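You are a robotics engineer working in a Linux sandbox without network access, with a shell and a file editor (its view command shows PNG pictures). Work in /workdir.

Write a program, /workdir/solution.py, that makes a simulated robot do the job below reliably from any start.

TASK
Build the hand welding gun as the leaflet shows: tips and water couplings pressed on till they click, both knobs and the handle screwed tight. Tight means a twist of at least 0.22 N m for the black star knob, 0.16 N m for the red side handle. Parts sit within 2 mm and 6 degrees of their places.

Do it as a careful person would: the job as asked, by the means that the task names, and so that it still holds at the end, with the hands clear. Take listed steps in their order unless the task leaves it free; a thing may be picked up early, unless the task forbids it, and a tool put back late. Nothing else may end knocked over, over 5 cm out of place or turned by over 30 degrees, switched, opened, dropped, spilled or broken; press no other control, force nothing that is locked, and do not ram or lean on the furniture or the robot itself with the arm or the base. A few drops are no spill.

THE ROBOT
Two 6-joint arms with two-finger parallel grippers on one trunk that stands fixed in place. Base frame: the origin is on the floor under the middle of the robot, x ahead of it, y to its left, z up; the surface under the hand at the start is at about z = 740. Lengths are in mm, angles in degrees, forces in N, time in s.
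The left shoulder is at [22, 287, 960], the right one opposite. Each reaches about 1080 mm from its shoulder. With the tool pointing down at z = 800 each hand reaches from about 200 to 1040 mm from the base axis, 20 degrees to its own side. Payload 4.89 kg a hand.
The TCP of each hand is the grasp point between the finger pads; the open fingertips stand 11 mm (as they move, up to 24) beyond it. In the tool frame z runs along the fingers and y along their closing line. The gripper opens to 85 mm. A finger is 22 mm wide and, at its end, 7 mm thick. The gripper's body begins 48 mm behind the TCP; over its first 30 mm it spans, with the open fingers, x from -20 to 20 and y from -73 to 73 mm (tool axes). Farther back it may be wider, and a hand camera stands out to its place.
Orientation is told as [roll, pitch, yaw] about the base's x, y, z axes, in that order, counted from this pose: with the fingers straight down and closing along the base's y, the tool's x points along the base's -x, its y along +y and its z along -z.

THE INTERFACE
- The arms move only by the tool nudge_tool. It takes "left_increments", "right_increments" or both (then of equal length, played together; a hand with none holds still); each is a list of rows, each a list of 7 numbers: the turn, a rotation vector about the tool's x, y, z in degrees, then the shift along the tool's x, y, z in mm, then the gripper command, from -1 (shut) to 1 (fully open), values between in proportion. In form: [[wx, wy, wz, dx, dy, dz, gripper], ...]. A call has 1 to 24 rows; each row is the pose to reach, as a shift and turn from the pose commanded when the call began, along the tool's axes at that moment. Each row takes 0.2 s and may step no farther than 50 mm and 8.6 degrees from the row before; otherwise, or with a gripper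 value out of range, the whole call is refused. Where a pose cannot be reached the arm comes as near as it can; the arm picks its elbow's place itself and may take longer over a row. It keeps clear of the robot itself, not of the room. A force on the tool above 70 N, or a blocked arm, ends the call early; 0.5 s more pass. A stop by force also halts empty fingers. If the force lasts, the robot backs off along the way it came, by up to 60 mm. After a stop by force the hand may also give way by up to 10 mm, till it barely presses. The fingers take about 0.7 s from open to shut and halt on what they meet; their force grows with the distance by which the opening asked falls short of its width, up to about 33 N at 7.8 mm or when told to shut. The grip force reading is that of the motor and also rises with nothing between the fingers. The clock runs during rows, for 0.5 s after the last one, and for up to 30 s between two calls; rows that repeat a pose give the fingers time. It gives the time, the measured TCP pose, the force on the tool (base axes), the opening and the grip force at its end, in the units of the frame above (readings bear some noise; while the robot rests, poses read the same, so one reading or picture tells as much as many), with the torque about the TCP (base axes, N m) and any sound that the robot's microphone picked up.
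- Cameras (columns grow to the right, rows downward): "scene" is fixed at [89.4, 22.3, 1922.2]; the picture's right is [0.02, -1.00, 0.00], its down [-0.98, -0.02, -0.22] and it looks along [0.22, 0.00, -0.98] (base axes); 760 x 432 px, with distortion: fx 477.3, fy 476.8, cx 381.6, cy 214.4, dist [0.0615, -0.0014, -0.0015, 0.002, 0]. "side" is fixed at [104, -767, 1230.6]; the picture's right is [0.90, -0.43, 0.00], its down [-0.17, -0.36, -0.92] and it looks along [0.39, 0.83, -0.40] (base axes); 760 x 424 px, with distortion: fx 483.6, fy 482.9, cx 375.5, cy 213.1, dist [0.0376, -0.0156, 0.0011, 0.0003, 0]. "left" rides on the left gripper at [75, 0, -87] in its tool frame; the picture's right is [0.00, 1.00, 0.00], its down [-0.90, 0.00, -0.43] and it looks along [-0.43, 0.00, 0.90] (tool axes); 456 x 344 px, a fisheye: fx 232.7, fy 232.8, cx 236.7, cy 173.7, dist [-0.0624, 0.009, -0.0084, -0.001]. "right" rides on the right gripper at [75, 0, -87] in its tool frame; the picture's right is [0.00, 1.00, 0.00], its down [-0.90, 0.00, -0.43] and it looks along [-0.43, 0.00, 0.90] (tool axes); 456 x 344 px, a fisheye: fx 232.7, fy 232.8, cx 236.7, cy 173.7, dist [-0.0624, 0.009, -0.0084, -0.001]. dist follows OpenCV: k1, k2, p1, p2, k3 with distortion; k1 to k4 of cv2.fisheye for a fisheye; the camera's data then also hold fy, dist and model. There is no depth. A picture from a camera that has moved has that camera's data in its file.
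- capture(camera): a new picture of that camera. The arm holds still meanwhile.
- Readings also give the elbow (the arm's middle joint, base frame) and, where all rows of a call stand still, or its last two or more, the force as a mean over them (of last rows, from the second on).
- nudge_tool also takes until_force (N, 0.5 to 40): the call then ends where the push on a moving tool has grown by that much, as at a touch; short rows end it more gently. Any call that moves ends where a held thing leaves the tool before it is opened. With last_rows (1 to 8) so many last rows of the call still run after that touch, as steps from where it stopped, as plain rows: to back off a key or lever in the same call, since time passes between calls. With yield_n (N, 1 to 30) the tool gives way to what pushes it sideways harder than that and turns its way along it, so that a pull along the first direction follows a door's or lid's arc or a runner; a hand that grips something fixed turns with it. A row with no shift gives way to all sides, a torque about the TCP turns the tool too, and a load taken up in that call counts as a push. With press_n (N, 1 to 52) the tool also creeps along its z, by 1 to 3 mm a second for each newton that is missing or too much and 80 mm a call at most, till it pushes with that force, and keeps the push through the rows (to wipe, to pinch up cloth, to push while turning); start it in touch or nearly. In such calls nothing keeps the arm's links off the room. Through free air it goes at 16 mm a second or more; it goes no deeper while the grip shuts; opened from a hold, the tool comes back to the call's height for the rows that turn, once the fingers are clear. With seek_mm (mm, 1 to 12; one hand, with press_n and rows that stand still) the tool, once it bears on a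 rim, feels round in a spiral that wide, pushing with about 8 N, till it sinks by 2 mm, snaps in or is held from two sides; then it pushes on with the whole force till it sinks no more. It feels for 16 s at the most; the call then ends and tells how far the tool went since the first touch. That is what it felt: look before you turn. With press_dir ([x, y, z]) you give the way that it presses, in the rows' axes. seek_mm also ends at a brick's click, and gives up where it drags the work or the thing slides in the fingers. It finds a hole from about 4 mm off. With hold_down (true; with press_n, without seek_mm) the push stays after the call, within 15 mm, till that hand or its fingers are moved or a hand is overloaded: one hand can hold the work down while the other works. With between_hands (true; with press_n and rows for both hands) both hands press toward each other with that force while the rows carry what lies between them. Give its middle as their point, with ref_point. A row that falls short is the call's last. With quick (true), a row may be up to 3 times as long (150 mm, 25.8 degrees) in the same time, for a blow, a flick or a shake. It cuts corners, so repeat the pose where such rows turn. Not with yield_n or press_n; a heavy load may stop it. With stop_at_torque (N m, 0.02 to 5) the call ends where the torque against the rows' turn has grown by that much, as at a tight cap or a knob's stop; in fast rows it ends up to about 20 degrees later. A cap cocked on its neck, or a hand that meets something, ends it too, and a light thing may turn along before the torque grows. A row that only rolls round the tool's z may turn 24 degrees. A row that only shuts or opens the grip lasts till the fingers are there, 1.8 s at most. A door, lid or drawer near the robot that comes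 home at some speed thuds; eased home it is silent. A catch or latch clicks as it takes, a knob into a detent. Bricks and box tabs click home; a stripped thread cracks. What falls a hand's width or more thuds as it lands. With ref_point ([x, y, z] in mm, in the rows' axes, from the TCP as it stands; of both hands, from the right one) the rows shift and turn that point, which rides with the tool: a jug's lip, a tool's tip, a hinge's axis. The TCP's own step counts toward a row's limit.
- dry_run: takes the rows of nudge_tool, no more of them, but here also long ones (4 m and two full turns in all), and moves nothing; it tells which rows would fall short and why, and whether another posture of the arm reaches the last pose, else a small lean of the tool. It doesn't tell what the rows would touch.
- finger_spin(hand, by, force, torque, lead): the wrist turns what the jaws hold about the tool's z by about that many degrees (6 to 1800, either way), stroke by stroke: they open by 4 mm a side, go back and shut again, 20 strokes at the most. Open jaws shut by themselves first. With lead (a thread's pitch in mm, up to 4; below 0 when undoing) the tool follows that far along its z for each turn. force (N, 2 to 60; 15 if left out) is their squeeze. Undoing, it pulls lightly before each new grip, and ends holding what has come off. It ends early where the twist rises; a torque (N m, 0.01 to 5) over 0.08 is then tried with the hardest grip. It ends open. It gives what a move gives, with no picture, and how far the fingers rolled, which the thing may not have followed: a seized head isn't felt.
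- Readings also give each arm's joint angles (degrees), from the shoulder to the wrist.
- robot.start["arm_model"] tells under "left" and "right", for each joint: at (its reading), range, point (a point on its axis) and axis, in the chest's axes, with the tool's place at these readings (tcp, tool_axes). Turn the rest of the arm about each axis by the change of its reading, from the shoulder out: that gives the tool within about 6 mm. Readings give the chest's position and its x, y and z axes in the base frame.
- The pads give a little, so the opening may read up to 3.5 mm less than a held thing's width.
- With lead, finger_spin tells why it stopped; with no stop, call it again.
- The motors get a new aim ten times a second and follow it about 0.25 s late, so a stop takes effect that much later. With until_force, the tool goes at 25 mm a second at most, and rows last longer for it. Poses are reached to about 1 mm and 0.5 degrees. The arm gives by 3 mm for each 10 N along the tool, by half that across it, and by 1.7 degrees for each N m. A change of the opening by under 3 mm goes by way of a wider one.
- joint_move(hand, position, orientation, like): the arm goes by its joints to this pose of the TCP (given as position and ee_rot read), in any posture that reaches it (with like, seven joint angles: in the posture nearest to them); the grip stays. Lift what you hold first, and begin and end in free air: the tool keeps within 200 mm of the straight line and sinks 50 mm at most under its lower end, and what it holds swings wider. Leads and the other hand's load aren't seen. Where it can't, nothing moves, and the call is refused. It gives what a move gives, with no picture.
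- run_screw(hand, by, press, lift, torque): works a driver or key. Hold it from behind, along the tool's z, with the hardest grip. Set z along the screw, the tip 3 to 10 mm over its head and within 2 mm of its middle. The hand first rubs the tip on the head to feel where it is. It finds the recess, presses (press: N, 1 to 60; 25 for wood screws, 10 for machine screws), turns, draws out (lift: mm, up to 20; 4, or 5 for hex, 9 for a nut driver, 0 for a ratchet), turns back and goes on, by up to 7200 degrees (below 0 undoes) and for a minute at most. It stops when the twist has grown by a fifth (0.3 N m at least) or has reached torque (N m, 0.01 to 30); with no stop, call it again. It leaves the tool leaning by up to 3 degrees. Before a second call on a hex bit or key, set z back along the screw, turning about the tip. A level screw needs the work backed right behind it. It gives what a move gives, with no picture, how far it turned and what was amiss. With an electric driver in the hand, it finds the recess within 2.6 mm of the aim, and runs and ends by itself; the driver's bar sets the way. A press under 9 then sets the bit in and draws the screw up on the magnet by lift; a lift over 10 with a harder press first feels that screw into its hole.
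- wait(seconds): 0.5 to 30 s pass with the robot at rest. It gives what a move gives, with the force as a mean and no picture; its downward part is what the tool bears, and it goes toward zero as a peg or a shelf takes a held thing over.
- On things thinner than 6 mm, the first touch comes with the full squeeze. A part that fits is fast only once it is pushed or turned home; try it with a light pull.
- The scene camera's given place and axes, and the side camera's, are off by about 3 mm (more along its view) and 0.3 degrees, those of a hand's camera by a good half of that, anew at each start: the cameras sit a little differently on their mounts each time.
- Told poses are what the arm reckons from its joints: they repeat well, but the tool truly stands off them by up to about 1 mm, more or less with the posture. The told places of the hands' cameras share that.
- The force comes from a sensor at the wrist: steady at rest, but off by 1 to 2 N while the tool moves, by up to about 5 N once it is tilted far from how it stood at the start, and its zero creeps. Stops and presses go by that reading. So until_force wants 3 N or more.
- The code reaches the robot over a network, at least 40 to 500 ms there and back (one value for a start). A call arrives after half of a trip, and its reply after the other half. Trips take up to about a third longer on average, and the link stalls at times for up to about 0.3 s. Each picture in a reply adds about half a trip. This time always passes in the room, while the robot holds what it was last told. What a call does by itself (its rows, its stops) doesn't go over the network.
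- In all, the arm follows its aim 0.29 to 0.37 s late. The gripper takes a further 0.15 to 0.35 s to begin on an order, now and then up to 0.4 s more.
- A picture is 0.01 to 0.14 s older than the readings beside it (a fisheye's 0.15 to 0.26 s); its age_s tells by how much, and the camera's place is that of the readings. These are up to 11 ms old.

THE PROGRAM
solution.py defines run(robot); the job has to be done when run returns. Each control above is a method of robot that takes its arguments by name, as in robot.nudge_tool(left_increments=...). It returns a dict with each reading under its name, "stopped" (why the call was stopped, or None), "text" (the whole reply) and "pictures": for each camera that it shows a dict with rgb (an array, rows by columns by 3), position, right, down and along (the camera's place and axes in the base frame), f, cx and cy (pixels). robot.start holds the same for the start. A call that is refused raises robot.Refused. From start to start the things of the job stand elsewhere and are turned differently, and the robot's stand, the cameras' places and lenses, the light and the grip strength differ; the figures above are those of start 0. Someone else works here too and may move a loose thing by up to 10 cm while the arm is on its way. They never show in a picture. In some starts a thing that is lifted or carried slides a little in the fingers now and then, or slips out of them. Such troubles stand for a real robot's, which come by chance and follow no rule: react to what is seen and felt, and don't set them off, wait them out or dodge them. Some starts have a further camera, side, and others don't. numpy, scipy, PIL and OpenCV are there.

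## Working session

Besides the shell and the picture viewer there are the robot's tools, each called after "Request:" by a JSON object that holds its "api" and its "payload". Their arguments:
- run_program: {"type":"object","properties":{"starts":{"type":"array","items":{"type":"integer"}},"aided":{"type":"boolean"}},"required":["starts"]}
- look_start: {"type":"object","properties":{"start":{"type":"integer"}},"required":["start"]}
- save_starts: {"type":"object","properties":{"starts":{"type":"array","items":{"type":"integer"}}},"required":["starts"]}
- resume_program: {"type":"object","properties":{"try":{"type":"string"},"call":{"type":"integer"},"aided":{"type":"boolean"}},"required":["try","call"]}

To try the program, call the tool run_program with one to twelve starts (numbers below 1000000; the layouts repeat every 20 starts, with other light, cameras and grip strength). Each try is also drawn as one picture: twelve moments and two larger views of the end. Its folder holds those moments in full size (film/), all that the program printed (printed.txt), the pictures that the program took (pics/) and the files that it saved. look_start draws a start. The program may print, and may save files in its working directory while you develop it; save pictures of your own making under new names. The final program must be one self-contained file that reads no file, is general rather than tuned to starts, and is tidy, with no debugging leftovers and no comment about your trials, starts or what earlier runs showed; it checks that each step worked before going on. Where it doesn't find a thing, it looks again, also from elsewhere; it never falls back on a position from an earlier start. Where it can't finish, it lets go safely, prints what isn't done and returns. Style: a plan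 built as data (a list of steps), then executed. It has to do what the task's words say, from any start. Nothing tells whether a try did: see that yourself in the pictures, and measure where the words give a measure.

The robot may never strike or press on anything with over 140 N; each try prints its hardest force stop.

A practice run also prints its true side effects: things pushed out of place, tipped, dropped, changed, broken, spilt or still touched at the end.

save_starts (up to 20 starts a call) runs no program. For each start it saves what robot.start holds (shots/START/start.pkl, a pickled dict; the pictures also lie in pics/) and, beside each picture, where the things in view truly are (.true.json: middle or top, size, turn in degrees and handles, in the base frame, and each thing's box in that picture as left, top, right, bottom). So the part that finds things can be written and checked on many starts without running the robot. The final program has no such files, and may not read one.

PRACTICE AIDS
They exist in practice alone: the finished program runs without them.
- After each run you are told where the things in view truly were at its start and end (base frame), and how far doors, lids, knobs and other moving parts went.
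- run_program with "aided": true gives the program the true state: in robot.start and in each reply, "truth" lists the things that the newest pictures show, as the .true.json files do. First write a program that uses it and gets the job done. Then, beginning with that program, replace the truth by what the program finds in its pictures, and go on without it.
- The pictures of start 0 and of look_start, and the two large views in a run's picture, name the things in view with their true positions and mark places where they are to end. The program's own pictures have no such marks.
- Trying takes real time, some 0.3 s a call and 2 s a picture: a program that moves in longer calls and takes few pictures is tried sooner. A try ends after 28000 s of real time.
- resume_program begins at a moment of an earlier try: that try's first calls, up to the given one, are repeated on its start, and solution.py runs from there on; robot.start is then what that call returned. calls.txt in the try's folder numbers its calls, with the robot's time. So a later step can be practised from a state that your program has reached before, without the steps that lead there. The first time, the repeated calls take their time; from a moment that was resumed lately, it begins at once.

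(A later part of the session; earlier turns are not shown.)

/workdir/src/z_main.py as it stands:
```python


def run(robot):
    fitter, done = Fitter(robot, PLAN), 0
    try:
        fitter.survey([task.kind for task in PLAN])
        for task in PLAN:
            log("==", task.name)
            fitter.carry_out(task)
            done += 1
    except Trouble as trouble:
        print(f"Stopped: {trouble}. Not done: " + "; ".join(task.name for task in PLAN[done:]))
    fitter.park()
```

Request:
{"api": "run_program", "payload": {"starts": [22]}}

```text
start 22: the program ran to its end; ended at 517 s after 130 calls; force stops 0; side effects: none; picture: runs/011_start22/film.png
truly, at the start (base frame, mm): flanged bush middle [420.0, -229.0, 750.0], turned -44.0 degrees; short copper arm middle [481.0, 479.0, 748.0], turned -84.0 degrees; long copper arm middle [362.0, 518.0, 760.0], turned -91.0 degrees; air cylinder middle [546.0, 338.0, 759.0], turned -84.0 degrees; clevis pin middle [671.0, -51.0, 758.0], turned 83.0 degrees; clevis pin middle [321.0, 217.0, 758.0], turned -107.0 degrees; copper shunt middle [572.0, 479.0, 747.0], turned 86.0 degrees; steel collar middle [582.0, -171.0, 746.0], turned -95.0 degrees; steel collar middle [292.0, -1.0, 746.0], turned -80.0 degrees; nylon spacer middle [603.0, -30.0, 753.0], turned -6.0 degrees; nylon spacer middle [532.0, -25.0, 753.0], turned 72.0 degrees; nylon spacer middle [310.0, -67.0, 753.0], turned 78.0 degrees; yellow side plate middle [580.0, -288.0, 758.0], turned -51.0 degrees; copper gun tip middle [335.0, 81.0, 756.0], turned -90.0 degrees; copper gun tip middle [335.0, 37.0, 756.0], turned -90.0 degrees; black star knob middle [353.0, -239.0, 751.0], turned -84.0 degrees
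truly, at the end (base frame, mm): flanged bush middle [545.0, 120.0, 787.0], turned 1.0 degrees; short copper arm middle [444.0, 81.0, 790.0], turned -89.0 degrees; long copper arm middle [540.0, 102.0, 802.0], turned -90.0 degrees; air cylinder middle [546.0, 338.0, 759.0], turned -84.0 degrees; clevis pin middle [671.0, -51.0, 758.0], turned 83.0 degrees; clevis pin middle [321.0, 217.0, 758.0], turned -107.0 degrees; copper shunt middle [572.0, 479.0, 747.0], turned 86.0 degrees; steel collar middle [582.0, -171.0, 746.0], turned -95.0 degrees; steel collar middle [292.0, -1.0, 746.0], turned -80.0 degrees; nylon spacer middle [603.0, -30.0, 753.0], turned -6.0 degrees; nylon spacer middle [532.0, -25.0, 753.0], turned 72.0 degrees; nylon spacer middle [310.0, -67.0, 753.0], turned 78.0 degrees; yellow side plate middle [580.0, -288.0, 758.0], turned -51.0 degrees; copper gun tip middle [335.0, 81.0, 756.0], turned -90.0 degrees; copper gun tip middle [335.0, 37.0, 756.0], turned -90.0 degrees; black star knob middle [353.0, -239.0, 751.0], turned -84.0 degrees
air cylinder between post and long arm: the air cylinder cannot be gripped where it lies
air cylinder between post and long arm: the air cylinder cannot be gripped where it lies
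air cylinder between post and long arm: the air cylinder cannot be gripped where it lies
air cylinder between post and long arm: the air cylinder cannot be gripped where it lies
air cylinder between post and long arm: the air cylinder cannot be gripped where it lies
air cylinder between post and long arm: the air cylinder cannot be gripped where it lies
air cylinder between post and long arm: the air cylinder cannot be gripped where it lies
Stopped: the air cylinder cannot be gripped where it lies. Not done: air cylinder between post and long arm; clevis pin through the rear lug; clevis pin through the rod's eye; shunt on its two studs; collar on the long arm's stud; collar on the bus bar's stud; spacer on the pivot; spacer on the plain stud; spacer on the threaded stud; side plate on the spacers; knob on the pivot; knob on the threaded stud; tip on the long arm; tip on the short arm; side handle; red coupling; blue coupling
```

```bash
cd /workdir && ls && wc -l src/*.py && cat dev/mk.sh dev/lg.sh dev/debug.py && dev/lg.sh 11 | head -150
```

```text
__pycache__
dev
m0.png
m1.png
pics
runs
shots
solution.py
src
start0
t.png
t2.png
t3.png
   68 src/a_head.py
  136 src/b_shape.py
  228 src/c_models.py
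   68 src/cc_kinds.py
  128 src/d_vision.py
   35 src/dd_ground.py
  227 src/e_detect.py
  166 src/f_arm.py
  113 src/g_plan.py
  167 src/h_scene.py
  302 src/i_work.py
   30 src/y_steps.py
   13 src/z_main.py
 1681 total
#!/bin/bash
# mk.sh [experiment.py] : build solution.py with debugging
cd /workdir; export LC_ALL=C; cat src/[a-y]*.py dev/debug.py ${1:-src/z_main.py} > solution.py; python3 -m py_compile solution.py
#!/bin/bash
# lg.sh run[:start]
r=${1%%:*}; s='*'; [[ $1 == *:* ]] && s=${1##*:}
cat /workdir/runs/$(printf %03d $r)_start$s/log.txt | sed -e 's/stopped in row \([0-9]*\) (\w* hand): the force on the tool changed by as much as was asked.*/TOUCH\1/' -e 's/\[ */[/g' -e 's/  */ /g'


# ---- development only
import pickle as _pk, os as _os
_LOG = open('log.txt', 'w')
np.set_printoptions(precision=2, suppress=True, linewidth=200)
def log(*a):
    print(*[round(float(x),2) if isinstance(x,(float,np.floating)) else x for x in a], file=_LOG, flush=True)
_N = [0]
_take0 = Arm._take
def _take1(self, reply):
    r = _take0(self, reply)
    _N[0] += 1
    extra = [l for l in self.text.split('\n') if not l.startswith(('time_s', 'left_', 'right_', 'chest', 'left joints', 'right joints'))]
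    log(f"  #{getattr(self.robot,'_n',0)} t={reply.get('time_s')} {self.side[0]} p={self.position} r={reply[self.side+'_ee_rot']} F={self.force} T={self.torque} w={self.opening} g={reply[self.side+'_gripper_force']}", *extra)
    return r
Arm._take = _take1
_look0 = Arm.look
_V = [0]
def _look1(self):
    v = _look0(self)
    _os.makedirs('views', exist_ok=True)
    d = dict(v.__dict__); d['rgb'] = v.rgb.astype(np.uint8); d.pop('clear'); d['side'] = self.side
    d = {k: x for k, x in d.items() if not k.startswith('_')}
    _pk.dump(d, open(f'views/{_V[0]:03d}.pkl', 'wb'))
    log(f'  view {_V[0]}'); v.number = _V[0]
    _V[0] += 1
    return v
Arm.look = _look1
 #1 t=0.0 l p=[554.1 82.1 1082.4] r=[0.0, 0.0, 0.0] F=[0. 0. 0.] T=[0. 0. 0.] w=85.0 g=0.1
 #1 t=0.0 r p=[623.9 -430.8 1120.1] r=[0.0, 0.0, 0.0] F=[0. 0. 0.] T=[0. 0. 0.] w=85.0 g=0.1
 #2 t=3.7 r p=[400.1 -650.2 1040. ] r=[0.0, 0.0, 0.0] F=[-0.2 0.8 0.5] T=[-0.1 -0.02 0. ] w=85.0 g=0.0
 #3 t=9.7 l p=[329.9 750. 1039.8] r=[0.0, 0.0, 0.0] F=[0.2 0.2 0.1] T=[-0.05 0.02 0.02] w=85.0 g=0.1
 view 0
 #5 t=13.1 l p=[500.4 749.8 1039.7] r=[0.0, 0.0, 0.0] F=[-0.4 -0.3 -0.2] T=[0.01 -0.04 0.02] w=85.0 g=0.0
 view 1
 #7 t=16.5 l p=[670.1 749.8 1040. ] r=[0.0, 0.0, 0.0] F=[0. 0.2 -0.3] T=[-0.07 0. 0.01] w=85.0 g=0.1
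 view 2
 #9 t=20.4 l p=[670. 500.2 1040.1] r=[0.0, 0.0, 0.0] F=[0.1 0.1 -0.3] T=[-0.03 0.03 0.02] w=85.0 g=0.2
 view 3
 #11 t=23.8 l p=[500.2 499.7 1039.7] r=[0.0, 0.0, 0.0] F=[-0.3 -0.1 -0.1] T=[-0.01 -0.03 0.02] w=85.0 g=0.0
 view 4
 #13 t=27.1 l p=[329.9 499.6 1039.3] r=[0.0, 0.0, 0.0] F=[0.2 -1. 0.3] T=[0.12 0.06 0.03] w=85.0 g=0.1
 view 5
 #15 t=31.0 l p=[330.2 250.1 1040.5] r=[0.0, 0.0, 0.0] F=[-0.4 -0.1 0.5] T=[0. -0.05 0.02] w=85.0 g=0.1
 view 6
 #17 t=34.4 l p=[500.2 250.2 1039.7] r=[0.0, 0.0, 0.0] F=[0. -0.4 0.5] T=[0.02 0. 0.03] w=85.0 g=0.0
 view 7
 #19 t=37.7 l p=[670.3 250.2 1040.1] r=[0.0, 0.0, 0.0] F=[-0.1 -0.3 0.3] T=[0.02 0. 0.01] w=85.0 g=0.0
 view 8
 #21 t=42.9 l p=[400.3 650.2 1040.1] r=[0.0, 0.0, 0.0] F=[0.3 -0.2 0.1] T=[-0.01 0.06 0.03] w=85.0 g=0.1
 #22 t=48.5 r p=[329.6 -0.1 1040. ] r=[0.0, 0.0, 0.0] F=[-0.7 1. -0.2] T=[-0.15 -0.11 -0.01] w=85.0 g=0.1
 view 9
 #24 t=51.9 r p=[500.4 -0.1 1039.5] r=[0.0, 0.0, 0.0] F=[-0.8 0.2 0.4] T=[-0.03 -0.11 0. ] w=85.0 g=0.1
 view 10
 #26 t=55.3 r p=[669.8 -0.3 1039.7] r=[0.0, 0.0, 0.0] F=[-0.5 0.7 0.5] T=[-0.09 -0.07 -0.02] w=85.0 g=0.1
 view 11
 #28 t=59.2 r p=[669.9 -250.3 1040.3] r=[0.0, 0.0, 0.0] F=[-0.2 0.6 0.6] T=[-0.08 -0.02 -0.01] w=85.0 g=0.1
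 view 12
 #30 t=62.6 r p=[500.3 -249.9 1040. ] r=[0.0, 0.0, 0.0] F=[-0.5 0.6 0. ] T=[-0.08 -0.06 0.01] w=85.0 g=0.0
 view 13
 #32 t=66.0 r p=[329.8 -249.5 1039.7] r=[0.0, 0.0, 0.0] F=[-0.4 0.7 0.6] T=[-0.1 -0.04 -0.01] w=85.0 g=0.0
 view 14
 #34 t=70.0 r p=[329.4 -500. 1039.8] r=[0.0, 0.0, 0.0] F=[0. 0.7 1. ] T=[-0.1 0.01 0. ] w=85.0 g=0.1
 view 15
 #36 t=73.3 r p=[500.4 -499.9 1039.8] r=[0.0, 0.0, 0.0] F=[-0.3 0.1 0.4] T=[-0.02 -0.04 0. ] w=85.0 g=0.1
 view 16
 #38 t=76.6 r p=[670. -499.7 1040.4] r=[0.0, 0.0, 0.0] F=[0.4 0.3 0.2] T=[-0.04 0.06 -0.02] w=85.0 g=0.0
 view 17
 #40 t=102.1 r p=[502.5 172.3 889.6] r=[0.0, 0.0, 0.0] F=[-0.1 0.3 0.4] T=[-0.06 -0.01 -0.01] w=85.0 g=0.0
 view 18
 #42 t=107.1 r p=[495.6 181.5 890.4] r=[0.1, 9.9, 80.0] F=[-0.1 0.8 0.3] T=[-0.12 0. 0. ] w=85.0 g=0.1
 view 19
 #44 t=111.1 r p=[495.5 204.2 890.2] r=[0.0, -10.1, 120.0] F=[-0.5 -0.5 0.5] T=[0.07 -0.07 -0.02] w=85.0 g=0.0
 view 20
 #46 t=117.9 r p=[563.9 130.6 890.1] r=[-0.2, 17.7, -27.4] F=[0.3 0.3 1.2] T=[-0.06 0.01 0. ] w=85.0 g=0.0
 #47 t=119.7 r p=[570.7 123.9 889.8] r=[-0.2, 20.0, -39.7] F=[0.2 -0.2 0.8] T=[0.02 0. -0.02] w=85.0 g=0.1
 view 21
 #49 t=123.7 r p=[490.2 222.3 890.3] r=[0.0, -0.2, -80.0] F=[-0.5 -0.7 -0.3] T=[0.1 -0.06 -0.01] w=85.0 g=0.0
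 view 22
 #51 t=127.5 r p=[465.4 78.5 890.1] r=[0.1, 10.2, -119.9] F=[-0.4 -0.1 0.2] T=[0.02 -0.05 0. ] w=85.0 g=0.0
 view 23
calibrated right jig [1.46 -0.72 -0.34 -0.06 -0.21 0.07 -0.51 1.06 -0.01 0. 0. -0.22] 0.79
 #53 t=134.6 r p=[398.6 -649.9 1038.5] r=[0.1, -0.1, -0.3] F=[-0.2 0. 0.3] T=[-0.01 -0.01 0. ] w=85.0 g=0.1
 #54 t=135.8 r p=[399.8 -649.9 1039.5] r=[0.0, -0.1, 0.2] F=[-0.7 0.1 0.4] T=[-0.03 -0.08 -0.01] w=85.0 g=0.0
 #55 t=140.7 l p=[502.5 172.3 889.9] r=[0.0, 0.0, 0.0] F=[-0.2 0. 0.2] T=[-0.02 -0.03 0.03] w=85.0 g=0.0
 view 24
 #57 t=145.7 l p=[495.9 181.9 890.1] r=[-0.1, 10.2, 80.1] F=[0.5 -0.2 -0.4] T=[0.01 0.11 0.01] w=85.0 g=0.1
 view 25
 #59 t=149.7 l p=[495.7 204.6 890.2] r=[0.1, -10.1, 120.0] F=[0.3 0.5 0.1] T=[-0.1 0.03 0.04] w=85.0 g=0.0
 view 26
 #61 t=156.4 l p=[564.3 131. 890. ] r=[-0.2, 17.7, -27.4] F=[1.3 0.7 -1.7] T=[-0.08 0.23 0.1 ] w=85.0 g=0.2
 #62 t=158.2 l p=[570.6 123.6 889.9] r=[0.3, 20.0, -40.0] F=[0.6 0.6 -0.7] T=[-0.1 0.08 0.09] w=85.0 g=0.1
 view 27
 #64 t=162.2 l p=[490.3 222.4 889.8] r=[0.1, -0.1, -79.9] F=[0.3 -0.3 0.1] T=[0.02 0.05 0.03] w=85.0 g=0.0
 view 28
 #66 t=166.1 l p=[465.2 78.7 889.9] r=[-0.3, 10.1, -119.8] F=[-0.5 0.8 0.5] T=[-0.19 -0.05 -0.01] w=85.0 g=0.1
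 view 29
calibrated left jig [1.76 0.67 0.31 -0.2 -0.03 0.33 -1.99 -0.43 0.23 0. 0. 0.02] 0.8
found leaflet [747.69 240.31 872.5 ] 4.28 1.0 0.2
found tray [334.71 59.8 745.75] 0.05 1.0 0.32
found rack [530.19 -96.1 753.5 ] -0.06 1.0 0.3
found side plate [579.43 -289.4 758.25] -50.78 1.0 0.36
found shunt [571.88 480.32 747. ] 85.48 1.0 0.26
found long arm [362.52 519.26 760. ] -90.63 1.0 0.25
found short arm [479.99 480.28 747.9 ] -84.12 1.0 0.23
found air cylinder [545.2 339.15 759.65] 5.64 1.0 0.23
found steel collar [292.24 -1.79 745.9 ] 0.0 1.0 0.3
found nylon spacer [532.51 -26.31 753. ] 0.0 1.0 0.3
found nylon spacer [602.82 -30.76 753. ] 0.0 1.0 0.29
found nylon spacer [309.65 -67.89 753. ] 0.0 1.0 0.29
found tip [334.35 36.59 756. ] -177.75 0.0 0.28
found tip [335.4 80.98 756. ] -2.68 0.0 0.28
found steel collar [582.26 -172.53 745.9 ] 0.0 1.0 0.27
found red coupling [444.11 -41. 760.5 ] 0.0 1.0 0.26
found clevis pin [670.47 -51.44 758. ] 0.0 1.0 0.26
found clevis pin [321.06 217.13 758. ] 0.0 1.0 0.25
found star knob [373.95 -313.09 751. ] -10.16 1.0 0.24
found star knob [352.84 -239.88 751. ] -24.32 1.0 0.23
found side handle [691.57 521.82 782.65] 0.0 1.0 0.23
found flanged bush [420.25 -230.04 750.5 ] 0.0 1.0 0.21
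found blue coupling [535.16 -148.04 760.5 ] 0.0 1.0 0.15
== bush on the pivot
way flanged bush left 2.14 0.0 0.08 2.06 0.0 33.7
 #70 t=174.4 l p=[419.3 -229.6 822.6] r=[0.0, 0.1, -135.1] F=[0. -0.1 0.3] T=[0. 0.01 0.03] w=85.0 g=0.1
 view 30
close look flanged bush [(array([-0.65, 1.64, 0. ]), array([0., 0., 1.]), 0.0, np.float64(0.3534901913609584))]
 #74 t=180.0 l p=[418.7 -228. 778.4] r=[0.0, 0.1, -135.1] F=[0.2 0. 0.3] T=[-0.02 0.04 0.03] w=33.1 g=0.1
 #75 t=181.6 l p=[419.9 -228.2 772.6] r=[0.1, 0.1, -135.1] F=[-0.2 0.1 0.7] T=[-0.03 -0.01 0.03] w=33.1 g=0.0
 #76 t=183.4 l p=[419.8 -228.2 772.5] r=[0.0, 0.1, -135.1] F=[0.1 0. 0.5] T=[-0.01 0.01 0.04] w=17.9 g=40.6
 #77 t=185.4 l p=[419.7 -228.1 796.8] r=[0.1, 0.1, -135.1] F=[0.1 0.3 -0.5] T=[-0.05 0.02 0.01] w=17.9 g=41.3
 view 31
gauge [-0.18 -0.7 0. 0. 0. 0. ] 0.61 [-1.76 -0.77 1.48 0. -4.43 -0. ] 0.57
 #79 t=190.8 l p=[544.9 121.6 882. ] r=[-0.2, 0.2, -90.1] F=[0.3 -0.5 -0.3] T=[0.03 0.06 0.03] w=17.9 g=40.9
 view 32
gauge [0.05 0.67 0. -0. -0. -0. ] 0.63 [-3.85 0.51 6.98 -0. 2.73 -0. ] 0.62
jig [0.07 -0.26 0. ] 0.76
 #81 t=192.9 l p=[544.9 121.5 880.9] r=[-0.2, 0.2, -90.1] F=[-0.1 -0.2 -0.4] T=[-0.01 0.01 0.04] w=17.9 g=41.6
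 #82 t=197.5 l p=[544.7 120.6 808.4] r=[-0.1, 0.1, -90.1] F=[0.5 -0.3 0.7] T=[0.01 0.05 0.02] w=17.9 g=40.7 TOUCH18
landed [-0.13 -0.72 -0.32]
 #83 t=199.1 l p=[544.7 120.6 808.5] r=[-0.1, 0.1, -90.1] F=[0.3 -0.2 0.2] T=[0.01 0.06 0.01] w=25.7 g=0.1
 #84 t=201.1 l p=[544.7 120.8 863.2] r=[-0.1, 0.1, -90.1] F=[-0.1 -0.3 0.1] T=[0.03 0. 0. ] w=25.7 g=0.1
 view 33
placed [-0.06 -0.29 0. ] -0.0 0.66
== long arm on the bush
out of reach [array([[0. , -1. , 0. , 544.75],
 [-1. , -0. , 0. , 87.1 ],
 [0. , 0. , -1. , 808.73],
 [0. , 0. , 0. , 1. ]])]
way long arm left 0.68 0.0 0.5 0.18 0.0 33.7
 #90 t=210.6 l p=[366.9 502.7 818.4] r=[0.1, 0.1, -90.6] F=[0.6 -0.1 0.7] T=[0.02 0.1 0.01] w=85.0 g=0.0
 view 34
close look long arm [(array([0.2 , -0.07, 0. ]), array([0., 0., 1.]), -90.66650645580545, np.float64(0.33796104668724647))]
 #94 t=215.9 l p=[367.1 503. 773.5] r=[0.0, 0.0, -90.6] F=[0.1 0.4 0.4] T=[-0.07 0.04 0.01] w=33.9 g=0.0
 #95 t=217.5 l p=[366.9 502.8 766.8] r=[0.0, 0.0, -90.6] F=[0.4 0. 0.4] T=[-0.01 0.08 0.03] w=33.9 g=0.0
 #96 t=219.3 l p=[367. 502.7 766.9] r=[0.0, 0.0, -90.6] F=[0.4 -0.2 0.5] T=[-0.02 0.02 0.02] w=17.9 g=40.7
 #97 t=221.3 l p=[367. 502.6 792.1] r=[0.0, -0.1, -90.6] F=[0.1 0.6 -6. ] T=[-0.16 0.03 0. ] w=17.9 g=41.3
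 view 35
gauge [-0.56 -0.05 -0. -0. -0. 0.09] 0.8 [-0.22 -0.11 2.23 0. 0.59 0.1 ] 0.8
 #99 t=227.5 l p=[544.8 87.5 831.6] r=[-0.2, -0.2, -90.1] F=[0.1 -0.2 -4.9] T=[-0.02 0.01 0.04] w=17.9 g=41.4
 view 36
gauge [0.58 -0.03 0. 0. -0. -0.22] 0.72 [1.43 0.02 0.12 0. 2.53 -0.01] 0.79
jig [-0.2 -0.61 0. ] 0.73
 #101 t=229.5 l p=[545. 85.9 830.6] r=[-0.2, -0.2, -90.1] F=[0.3 0.1 -5.3] T=[-0.07 0.05 0.02] w=17.9 g=41.3
 #102 t=231.9 l p=[545.4 86.1 809. ] r=[-0.2, -0.2, -90.1] F=[0.1 -0.1 -5. ] T=[-0.07 0.01 0.03] w=17.9 g=40.7 TOUCH7
landed [0.77 -0.18 0.58]
 #103 t=233.5 l p=[545.5 86.1 809.2] r=[-0.2, -0.2, -90.1] F=[0.4 0.3 -0.1] T=[-0.05 0.06 0.03] w=33.5 g=0.1
 #104 t=235.5 l p=[545. 86.2 864. ] r=[-0.2, -0.2, -90.1] F=[0.1 0.3 -0.5] T=[-0.07 0.05 -0.01] w=33.5 g=0.1
 view 37
placed [0.39 -0.87 0. ] 0.01 0.73
== short arm on its two studs
way short arm left 0.43 0.0 0.29 0.14 0.0 33.7
 #108 t=246.0 l p=[472. 478.7 817. ] r=[0.2, 0.1, -84.3] F=[0.4 0. 0.9] T=[-0.01 0.07 0.03] w=85.0 g=0.1
 view 38
close look short arm [(array([-0.03, -0.15, 0. ]), array([0., 0., 1.]), -84.18810229331078, np.float64(0.33930779444634085))]
 #112 t=251.1 l p=[472. 478.3 773.1] r=[-0.1, 0.0, -84.3] F=[-0.1 -0.1 0.3] T=[0.02 -0.01 0.02] w=33.5 g=0.0
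 #113 t=252.7 l p=[472.1 478.5 767.5] r=[-0.1, 0.0, -84.3] F=[0.6 -0.1 0.6] T=[0. 0.09 0.03] w=33.5 g=0.1
 #114 t=254.5 l p=[472.2 478.5 767.6] r=[0.0, 0.0, -83.8] F=[0.4 -0.3 0.6] T=[0.06 0.01 0.04] w=17.9 g=41.0
 #115 t=256.5 l p=[471.7 478.2 792. ] r=[-0.1, 0.0, -83.8] F=[0.3 0.6 -3.6] T=[-0.09 0.07 0.03] w=17.9 g=40.7
```

```bash
cd /workdir && cat src/a_head.py src/b_shape.py src/c_models.py src/cc_kinds.py
```

```text
import contextlib
import functools
import itertools
from collections import namedtuple

import cv2
import numpy as np
from scipy import ndimage
from scipy.spatial.transform import Rotation

TABLE = 740.0                       # height of the bench top
UP = np.array([0.0, 0.0, 1.0])


# ------------------------------------------------------------------ poses

def turn(vector):
    """Rotation matrix of a rotation vector in degrees."""
    return Rotation.from_rotvec(np.asarray(vector, float), degrees=True).as_matrix()


def turn_of(matrix):
    return Rotation.from_matrix(matrix[:3, :3]).as_rotvec(degrees=True)


def pose(position=(0, 0, 0), rotation=None):
    out = np.eye(4)
    out[:3, 3] = position
    if rotation is not None:
        out[:3, :3] = rotation
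    return out


def flat(x, y, z, yaw=0.0):
    return pose((x, y, z), turn((0, 0, yaw)))


def step(six):
    """Pose of a shift (mm) and a rotation vector (degrees)."""
    return pose(six[:3], turn(six[3:]))


def inverse(frame):
    return pose(-frame[:3, :3].T @ frame[:3, 3], frame[:3, :3].T)


def apply(frame, points):
    return np.asarray(points, float) @ frame[:3, :3].T + frame[:3, 3]


def shifted(frame, by):
    return pose(frame[:3, 3] + by, frame[:3, :3])


def bearing(vector):
    return float(np.degrees(np.arctan2(vector[1], vector[0])))


def yaw_of(frame):
    return bearing(frame[:3, 0])


def unit(vector):
    return vector / np.maximum(np.linalg.norm(vector, axis=-1, keepdims=True), 1e-9)


def wrap(angle):
    return (angle + 180.0) % 360.0 - 180.0


# ------------------------------------------------------------------ solid models

def rectangle(x0, x1, y0, y1):
    return [(x0, y0), (x1, y0), (x1, y1), (x0, y1)]


def arc(x, y, radius, start=0.0, end=360.0, count=12):
    angles = np.radians(np.linspace(start, end, count, endpoint=end - start != 360))
    return [(x + radius * np.cos(a), y + radius * np.sin(a)) for a in angles]


def across(axis):
    """Two unit vectors square to an axis and to each other."""
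    first = unit(np.cross(axis, (0, 1, 0) if abs(axis[1]) < 0.9 else (1, 0, 0)))
    return first, np.cross(axis, first)


Solid = namedtuple("Solid", "normals offsets corners colour")
Relief = namedtuple("Relief", "origin heights colours")


class Shape:
    """A rigid thing: the edges a camera sees, and convex solids that hide and collide."""

    def __init__(self, colour):
        self.colour = colour        # of the solids added next
        self.points, self.tangents = np.zeros((0, 3)), np.zeros((0, 3))
        self.rods = []              # cylinders, whose outline depends on the viewpoint
        self.solids, self.holes = [], []

    def _add(self, points, tangents):
        self.points = np.vstack([self.points, points])
        self.tangents = np.vstack([self.tangents, tangents])

    def line(self, corners, z, spacing=3.0, frame=np.eye(4)):
        for a, b in zip(corners, corners[1:]):
            a, b = apply(frame, [(*a, z), (*b, z)])
            count = max(1, round(np.linalg.norm(b - a) / spacing))
            along = (np.arange(count)[:, None] + 0.5) / count
            self._add(a + along * (b - a), np.tile(unit(b - a), (count, 1)))

    def ring(self, centre, radius, axis=UP, count=24):
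        u, v = across(np.asarray(axis, float))
        angles = np.arange(count)[:, None] * 2 * np.pi / count
        self._add(centre + radius * (np.cos(angles) * u + np.sin(angles) * v),
                  np.cos(angles) * v - np.sin(angles) * u)

    def solid(self, outline, z0, z1, frame=np.eye(4)):
        """A prism on a convex, anticlockwise outline."""
        outline = np.array(outline, float)
        sides = np.roll(outline, -1, 0) - outline
        normals = unit(np.c_[sides[:, 1], -sides[:, 0], np.zeros(len(sides))])
        offsets = np.r_[(normals[:, :2] * outline).sum(1), z1, -z0]
        normals = np.vstack([normals, UP, -UP]) @ frame[:3, :3].T
        corners = apply(frame, [(x, y, z) for x, y in outline for z in (z0, z1)])
        self.solids.append(Solid(normals, offsets + normals @ frame[:3, 3], corners, self.colour))

    def block(self, x0, x1, y0, y1, z0, z1, rounded=1.0, spacing=3.0):
        self.solid(rectangle(x0, x1, y0, y1), z0, z1)
        for y in (y0, y1):
            self.line([(x0 + rounded, y), (x1 - rounded, y)], z1, spacing)
        for x in (x0, x1):
            self.line([(x, y0 + rounded), (x, y1 - rounded)], z1, spacing)

    def rod(self, start, end, radius, rims="", samples=4, taper=0.0):
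        """A cylinder, or a cone that narrows by taper; rims names the ends that show a circle."""
        start, end = np.array(start, float), np.array(end, float)
        axis = unit(end - start)
        self.solid(arc(0, 0, radius - taper / 2), 0, np.linalg.norm(end - start),
                   pose(start, np.array([*across(axis), axis]).T))
        if samples:
            self.rods.append((start, end, radius, taper, samples))
        if "s" in rims:
            self.ring(start, radius, axis)
        if "e" in rims:
            self.ring(end, radius - taper, axis)

    def post(self, x, y, radius, z0, z1, rims="", samples=4, taper=0.0):
        self.rod((x, y, z0), (x, y, z1), radius, rims, samples, taper)

    def hole(self, x, y, radius, z0, z1):
        self.holes.append(((x, y, z1), radius))
        for z in (z0, z1):
            self.ring((x, y, z), radius, count=16)

    def edges(self, eye):
        """Edge points and their directions, as seen from eye."""
        points, tangents = [self.points], [self.tangents]
        for start, end, radius, taper, samples in self.rods:
            axis = unit(end - start)
            out = eye - start - axis * ((eye - start) @ axis)
            near = min(1.0, radius / max(np.linalg.norm(out), 1e-6))
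            for side in (1, -1):
                rim = near * unit(out) + side * np.sqrt(1 - near ** 2) * np.cross(axis, unit(out))
                first, run = start + radius * rim, end - start - taper * rim
                points.append(first + (np.arange(samples)[:, None] + 0.5) / samples * run)
                tangents.append(np.tile(unit(run), (samples, 1)))
        return np.vstack(points), np.vstack(tangents)

    def hides(self, points, eye, margin=-0.6):
        """Which points lie behind a solid, each solid grown by margin."""
        hidden = np.zeros(len(points), bool)
        for solid in self.solids:
            rate = (eye - points) @ solid.normals.T
            rate[np.abs(rate) < 1e-9] = 1e-9
            t = (solid.offsets + margin - points @ solid.normals.T) / rate
            hidden |= np.where(rate < 0, t, 0).max(1) < np.where(rate > 0, t, 1).min(1).clip(max=1)
        return hidden

    def distance(self, points):
        """About how far each point lies outside the shape."""
        return np.min([(points @ solid.normals.T - solid.offsets).max(1) for solid in self.solids], 0)

    def corners(self):
        return np.vstack([solid.corners for solid in self.solids])

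    def relief(self, frame, cell=1.0, border=0):
        """The shape seen from straight above, on a grid: heights (-inf beside it) and colours."""
        corners = apply(frame, self.corners())[:, :2] / cell
        origin = np.floor(corners.min(0)).astype(int) - border
        size = np.ceil(corners.max(0)).astype(int) + border + 1 - origin
        heights, colours = np.full(size, -np.inf), np.full(size, "", object)
        for solid in self.solids:
            normals = solid.normals @ frame[:3, :3].T
            corners = apply(frame, solid.corners)[:, :2] / cell - origin
            (x0, y0), (x1, y1) = corners.min(0).astype(int), corners.max(0).astype(int) + 1
            places = cell * (np.stack(np.mgrid[x0:x1, y0:y1], -1) + origin)
            room = solid.offsets + normals @ frame[:3, 3] - places @ normals[:, :2].T
            slope = np.where(np.abs(normals[:, 2]) < 1e-6, 1e-6, normals[:, 2])
            top, bottom = (room / slope)[..., slope > 0].min(-1), (room / slope)[..., slope < 0].max(-1)
            seen = (top >= bottom) & (top > heights[x0:x1, y0:y1])
            heights[x0:x1, y0:y1][seen] = top[seen]
            colours[x0:x1, y0:y1][seen] = solid.colour
        return Relief(origin, heights, colours)


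# ------------------------------------------------------------------ the jig and the parts
# The gun's frame has its origin on the bench under the pivot pin, x toward the tips and
# y toward the long arm's side. Each part's frame has its origin on its underside.

PIVOT, STUD_PLAIN, STUD_THREADED = (0, 0), (-35, -110), (15, -110)
STUD_BUS, STUD_ARM = (41, -57), (41, 0)
POST, ARM_EYE = (-83, -130), (-83, 0)
SOCKET_BLUE, SOCKET_RED, STUD_HANDLE = (-157, -107), (-157, -67), (-157, -12)
STUB_X = 119.0                      # the stubs that take the tips
GROOVES, TIP_IN_TRAY = (-22, 22), 16.0      # where the axes of the tips lie in their tray
DECK = 36.0                         # height of the gun's base plate


def jig_shape():
    s = Shape("navy")
    s.solid(rectangle(-196, 108, -143, 31), 0, 14)
    s.colour = "steel"
    s.block(-192, 70.8, -141.8, 21.1, 25, DECK - 0.3, rounded=14, spacing=5)
    s.post(*STUD_HANDLE, 3.6, 82, 93, samples=3)
    s.post(*POST, 9.75, DECK + 3, 57.8, "e")
    s.hole(*POST, 4.6, 50, 57.8)
    s.post(*PIVOT, 5.8, DECK, 48, samples=3)
    s.post(*PIVOT, 3.85, 54, 102.5, samples=10)
    s.post(*STUD_PLAIN, 3.85, 41, 86, samples=10)
    s.post(*STUD_PLAIN, 2.5, 86, 92, samples=0)
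    s.post(*STUD_THREADED, 3.85, 41, 102.5, samples=10)
    s.post(*STUD_BUS, 3.85, 57, 75)
    s.post(*STUD_BUS, 2.5, 75, 80, samples=0)
    s.colour = "cream"
    s.block(78.8, 91, -125, 15, 13, 40, rounded=3, spacing=5)
    s.block(-71.2, -54.8, -8.2, 8.2, DECK, 41, rounded=2)
    s.colour = "copper"
    s.block(-124, 35.5, -119.8, -100.2, DECK, 40, rounded=2, spacing=5)
    s.block(-124, 27, -67.1, -46.9, DECK, 41, rounded=2, spacing=5)
    s.block(26.8, 68.7, -68.1, -45.9, DECK, 57, rounded=2)
    s.colour = "teal"
    s.solid(rectangle(-190, -124, -123, 13), DECK, 82)
    for socket, colour in ((SOCKET_BLUE, "blue"), (SOCKET_RED, "red")):
        s.colour = colour
        s.post(*socket, 13.85, 82, 82.7, "e", samples=0)
        s.colour = "brass"
        s.post(*socket, 8.8, 82, 92.6, "e", samples=0)
        s.hole(*socket, 5.4, 85, 92.6)
    return s


def backdrop_shape():
    """The back of the bench and the wall, in the gun's frame: no place for a hand."""
    s = Shape("bench")
    s.solid(rectangle(-700, 700, 295, 450), 0, 260)
    s.solid(rectangle(-700, 700, 395, 450), 0, 900)
    return s


def leaflet_shape():
    """The leaning front of a folded card; x runs from its lower edge to the back."""
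    s = Shape("cream")
    s.solid([(0, 0), (153, 0), (153, 265)], -213, 213, step((0, 0, 0, 90, 0, 0)))
    s.line(rectangle(0, 306, -213, 213) + [(0, -213)], 0, 10, step((0, 0, 0, 0, -60, 0)))
    return s


def rack_shape():
    s = Shape("cream")
    s.block(-87.5, 87.5, -20, 20, 0, 27, rounded=4)
    for x in (-66, -22, 22, 66):
        s.hole(x, 0, 5, 10, 27)
    return s


def tray_shape():
    s = Shape("cream")
    s.block(-18, 18, -45, 45, 0, 6.5, rounded=3)
    for y in GROOVES:
        s.colour = "cream"
        s.solid(rectangle(-17, 17, y - 11, y + 11), 0, 11.4)
        s.colour = "copper"
        s.solid(rectangle(-10, 10, y - 7, y + 7), 0, 11.5)
    return s


def bush_shape():
    s = Shape("brass")
    s.post(0, 0, 14.9, 0, 5.3, "se", samples=0)
    s.post(0, 0, 8.85, 5.3, 21, "se")
    s.hole(0, 0, 7, 0, 21)
    return s


def long_arm_shape():
    s = Shape("copper")
    for k in (1, -1):
        s.line([(-93, k * 8.7), (-21.8, k * 8.7), (-5, k * 14.8)], 16)
        s.line([(5, k * 14.8), (21.8, k * 8.7), (128, k * 8.7)], 16)
    for x in (-93.8, 129.3):
        s.line([(x, -7.5), (x, 7.5)], 16)
    s.solid(rectangle(-93.8, 129.3, -8.7, 8.7), 0, 16)
    s.solid([(-22, -8.7), (0, -15.5), (22, -8.7), (22, 8.7), (0, 15.5), (-22, 8.7)], 0, 16)
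    s.hole(*PIVOT, 9.8, 0, 16)
    s.hole(*ARM_EYE, 4.75, 0, 16)
    s.rod((STUB_X, -9, 8), (STUB_X, -25, 8), 5.5, samples=0)
    s.colour = "steel"
    s.post(*STUD_ARM, 3.8, 16, 34)
    s.post(*STUD_ARM, 2.5, 34, 40, samples=0)
    return s


def short_arm_shape():
    s = Shape("copper")
    s.block(-65.8, 115.1, -8.7, 8.7, 0, 15.8, rounded=2)
    for x in (0, -50):
        s.hole(x, 0, 4.75, 0, 16)
    s.rod((STUB_X - 15, 9, 8), (STUB_X - 15, 25, 8), 5.5, samples=0)
    return s


def cylinder_shape():
    s = Shape("steel")
    s.post(65, 0, 10.2, 12, 22, "e", samples=0)
    lug = [(-47, 10.6), *arc(-65, 0, 10.6, 90, 270, 9), (-47, -10.6)]
    s.line(lug, 22)
    s.solid(lug, 12, 22)
    for x in (-65, 65):
        s.hole(x, 0, 4.4, 12, 22)
    s.rod((-33, 0, 17), (21, 0, 17), 15.2, samples=12)
    s.rod((36, 0, 17), (55, 0, 17), 3.6)
    for x in (-40, 28):
        s.colour = "navy"
        s.solid(rectangle(x - 7, x + 7, -17, 17), 0, 34)
        s.colour = "brass"
        s.post(x, 0, 4, 34, 39.3, "e", samples=0)
    return s


def pin_shape():
    s = Shape("steel")
    s.post(0, 0, 2.5, 0, 3, samples=0)
    s.post(0, 0, 3.85, 3, 22.5)
    s.post(0, 0, 8.8, 22.5, 36, "se")
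    return s


def shunt_shape():
    s = Shape("copper")
    for y in (-28.5, 28.5):
        s.block(-11.6, 15.9, y - 9.8, y + 9.8, 0, 14, rounded=1.5)
        s.hole(0, y, 4.7, 0, 14)
    for radius in (24, 32.1):
        s.line(arc(16, 0, radius, -80, 80, 25), 14)
    for a in range(-90, 90, 30):
        s.solid(arc(16, 0, 32.1, a, a + 30, 3) + arc(16, 0, 24, a + 30, a, 2), 0, 14)
    return s


def tube_shape(radius, height, colour):
    s = Shape(colour)
    s.post(0, 0, radius, 0, height, "se")
    s.hole(0, 0, 4.3, 0, height)
    return s


def plate_shape():
    s = Shape("yellow")
    rim = [*arc(0, 55, 15, 90, 162, 5), *arc(-35, -55, 15, 162, 270, 7), *arc(15, -55, 15, 270, 334, 5),
           *arc(41, -2, 15, 334, 360, 3), *arc(41, 55, 15, 0, 90, 6)]
    s.solid(rim, 0, 4.5)
    s.line(rim + rim[:1], 4.3, 4)
    for x, y in (PIVOT, STUD_PLAIN, STUD_THREADED):
        s.hole(x, y + 55, 4.4, 0, 4.3)
    s.solid([(-10, 4), (28, 4), *arc(9, 17.5, 19, 0, 180, 7)], -6, 6, step((0, 0, 0, 90, 0, 0)))
    return s


def knob_shape():
    s = Shape("black")
    s.post(0, 0, 9, 0, 6, samples=0)
    s.post(0, 0, 13, 6, 22, samples=0)
    s.hole(0, 0, 4.7, 0, 22)
    for a in range(0, 360, 60):
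        x, y = 12.7 * np.cos(np.radians(a)), 12.7 * np.sin(np.radians(a))
        s.post(x, y, 5.1, 6, 20.5, samples=0)
        s.line(arc(x, y, 5.1, a - 70, a + 70, 7), 20.5)
    return s


def tip_shape():
    """Axis z, from the mouth to the nose."""
    s = Shape("copper")
    s.post(0, 0, 7.9, 0, 17.5, "s", samples=8)
    s.post(0, 0, 7.9, 17.5, 22.6, samples=4, taper=4)
    s.ring((0, 0, 22.6), 3.7, count=12)
    return s


def coupling_shape(colour):
    s = Shape(colour)
    s.post(0, 0, 9.35, 11, 28, "se", samples=6)
    s.colour = "brass"
    s.post(0, 0, 4.85, 0, 11)
    s.post(0, 0, 4, 28, 41)
    s.ring((0, 0, 41), 3.5, count=16)
    return s


def handle_shape():
    s = Shape("red")
    s.post(0, 0, 18.8, 0, 6, "se", samples=0)
    s.post(0, 0, 14.3, 6, 82.2, "e", samples=14)
    s.post(0, 0, 11.4, 82.2, 85.3, "e", samples=0)
    return s


def reach_of_fingers(opening):
    """How far the fingertips stand beyond the TCP."""
    return np.sqrt(57.5 ** 2 - (opening / 2 - 5.7) ** 2) - 33.2


def gripper_boxes(opening):
    """The hand as boxes (x0, x1, y0, y1, z0, z1) in the tool's frame; fingers first, camera last."""
    tip, inner = reach_of_fingers(opening), opening / 2
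    finger = [(11, inner, inner + 7.5, tip - 20, tip),
              (11, inner, inner + 13, tip - 38, tip - 20),
              (14, inner + 2, inner + 31, tip - 58, tip - 38),
              (20, min(inner + 2, 12), max(inner + 31, 62), -80, tip - 48)]
    boxes = [(-x, x, *sorted((k * y0, k * y1)), z0, z1) for x, y0, y1, z0, z1 in finger for k in (1, -1)]
    return boxes + [(-30, 30, -40, 40, -90, -62), (-42, 42, -42, 42, -200, -80), (40, 95, -20, 20, -115, -70)]


# ------------------------------------------------------------------ kinds of things

# A grip closes on a point along the part's y, turned if need be; depths tell how far the fingertips pass that point.
Grip = namedtuple("Grip", "point width depths turned", defaults=((0, 0, 0),))


class Kind:
    """A sort of thing: its shape, the ways it can rest on the bench and where it can be gripped."""

    def __init__(self, name, shape, period=360, tilts=(0,), grips=()):
        self.name, self.shape, self.grips = name, shape, [Grip(*grip) for grip in grips]
        self.period = period        # turn about its z after which it looks the same; 0 if round
        corners = shape.corners()
        self.middle = (corners.min(0) + corners.max(0)) / 2
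        self.radius = np.linalg.norm((corners - self.middle)[:, :2], axis=1).max()
        self.skin = np.vstack([corners, shape.points])
        self.rests = []
        for tilt in tilts:
            frame = step((0, 0, 0, 0, tilt, 0))
            self.rests.append(shifted(frame, (0, 0, -apply(frame, corners)[:, 2].min())))

    def period_at(self, frame):
        """The turn about the vertical that leaves it looking the same when it lies like this."""
        return self.period if abs(frame[2, 2]) > 0.95 else 360

    def alike(self, frame):
        """The poses that cannot be told from this one."""
        period = self.period or (15 if abs(frame[2, 2]) > 0.95 else 180)
        return [frame @ flat(0, 0, 0, yaw) for yaw in range(0, 360, period)]


JIG = Kind("jig", jig_shape())
BACKDROP = Kind("backdrop", backdrop_shape())
LEAFLET = Kind("leaflet", leaflet_shape())
RACK = Kind("rack", rack_shape(), 180)
TRAY = Kind("tray", tray_shape(), 180)
BUSH = Kind("flanged bush", bush_shape(), 0, [0, 111, 180], [((0, 0, 14), 17.7, (6, 4))])
LONG_ARM = Kind("long arm", long_arm_shape(), grips=[((x, 0, 10), 17.7, (7, 4)) for x in (34, 42)])
SHORT_ARM = Kind("short arm", short_arm_shape(), grips=[((x, 0, 10), 17.7, (7, 4)) for x in (25, 15, 35)])
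CYLINDER = Kind("air cylinder", cylinder_shape(), grips=[((x, 0, 17), 30.5, (9, 5), (roll, 0, 0))
                                                         for roll in (0, 15, -15, 28, -28) for x in (-6, -13, 1)])
PIN = Kind("clevis pin", pin_shape(), 0, [0, 90, 180], [((0, 0, 30), 17.8, (5, 3.5))])
SHUNT = Kind("shunt", shunt_shape(), grips=[((4, 0, 9), 76.8, (6, 4)), ((4, 28.5, 9), 19.6, (6, 4)),
                                            ((4, -28.5, 9), 19.6, (6, 4))])
COLLAR = Kind("steel collar", tube_shape(9.9, 11.8, "steel"), 0, [0, 90], [((0, 0, 7.5), 19.6, (4.5, 3))])
SPACER = Kind("nylon spacer", tube_shape(10.9, 26, "cream"), 0, [0, 90], [((0, 0, 16), 21.8, (7, 4))])
PLATE = Kind("side plate", plate_shape(), grips=[((9, 0, 22), 12, (12, 6))])
KNOB = Kind("star knob", knob_shape(), 60, [0, 180], [((0, 0, 14), 32.2, (7, 4)), ((0, 0, 14), 35.6, (7, 4), (0, 0, 30))])
TIP = Kind("tip", tip_shape(), 0, [90, 0], [((0, 0, 12), 15.8, (5, 3))])
HANDLE = Kind("side handle", handle_shape(), 0, [0, 93.4], [((0, 0, 68), 28.6, (12, 6))])
RED_COUPLING, BLUE_COUPLING = (
    Kind(colour + " coupling", coupling_shape(colour), 0, [0, 90], [((0, 0, 21), 18.7, (6, 4))])
    for colour in ("red", "blue"))


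class Thing:
    def __init__(self, kind, frame):
        self.kind, self.frame = kind, frame

    @property
    def middle(self):
        return apply(self.frame, self.kind.middle)

    def covers(self, point):
        """Whether the thing stands on the bench under a point."""
        return self.kind.shape.distance(apply(inverse(self.frame), [(*point[:2], TABLE + 1)]))[0] < 0
```

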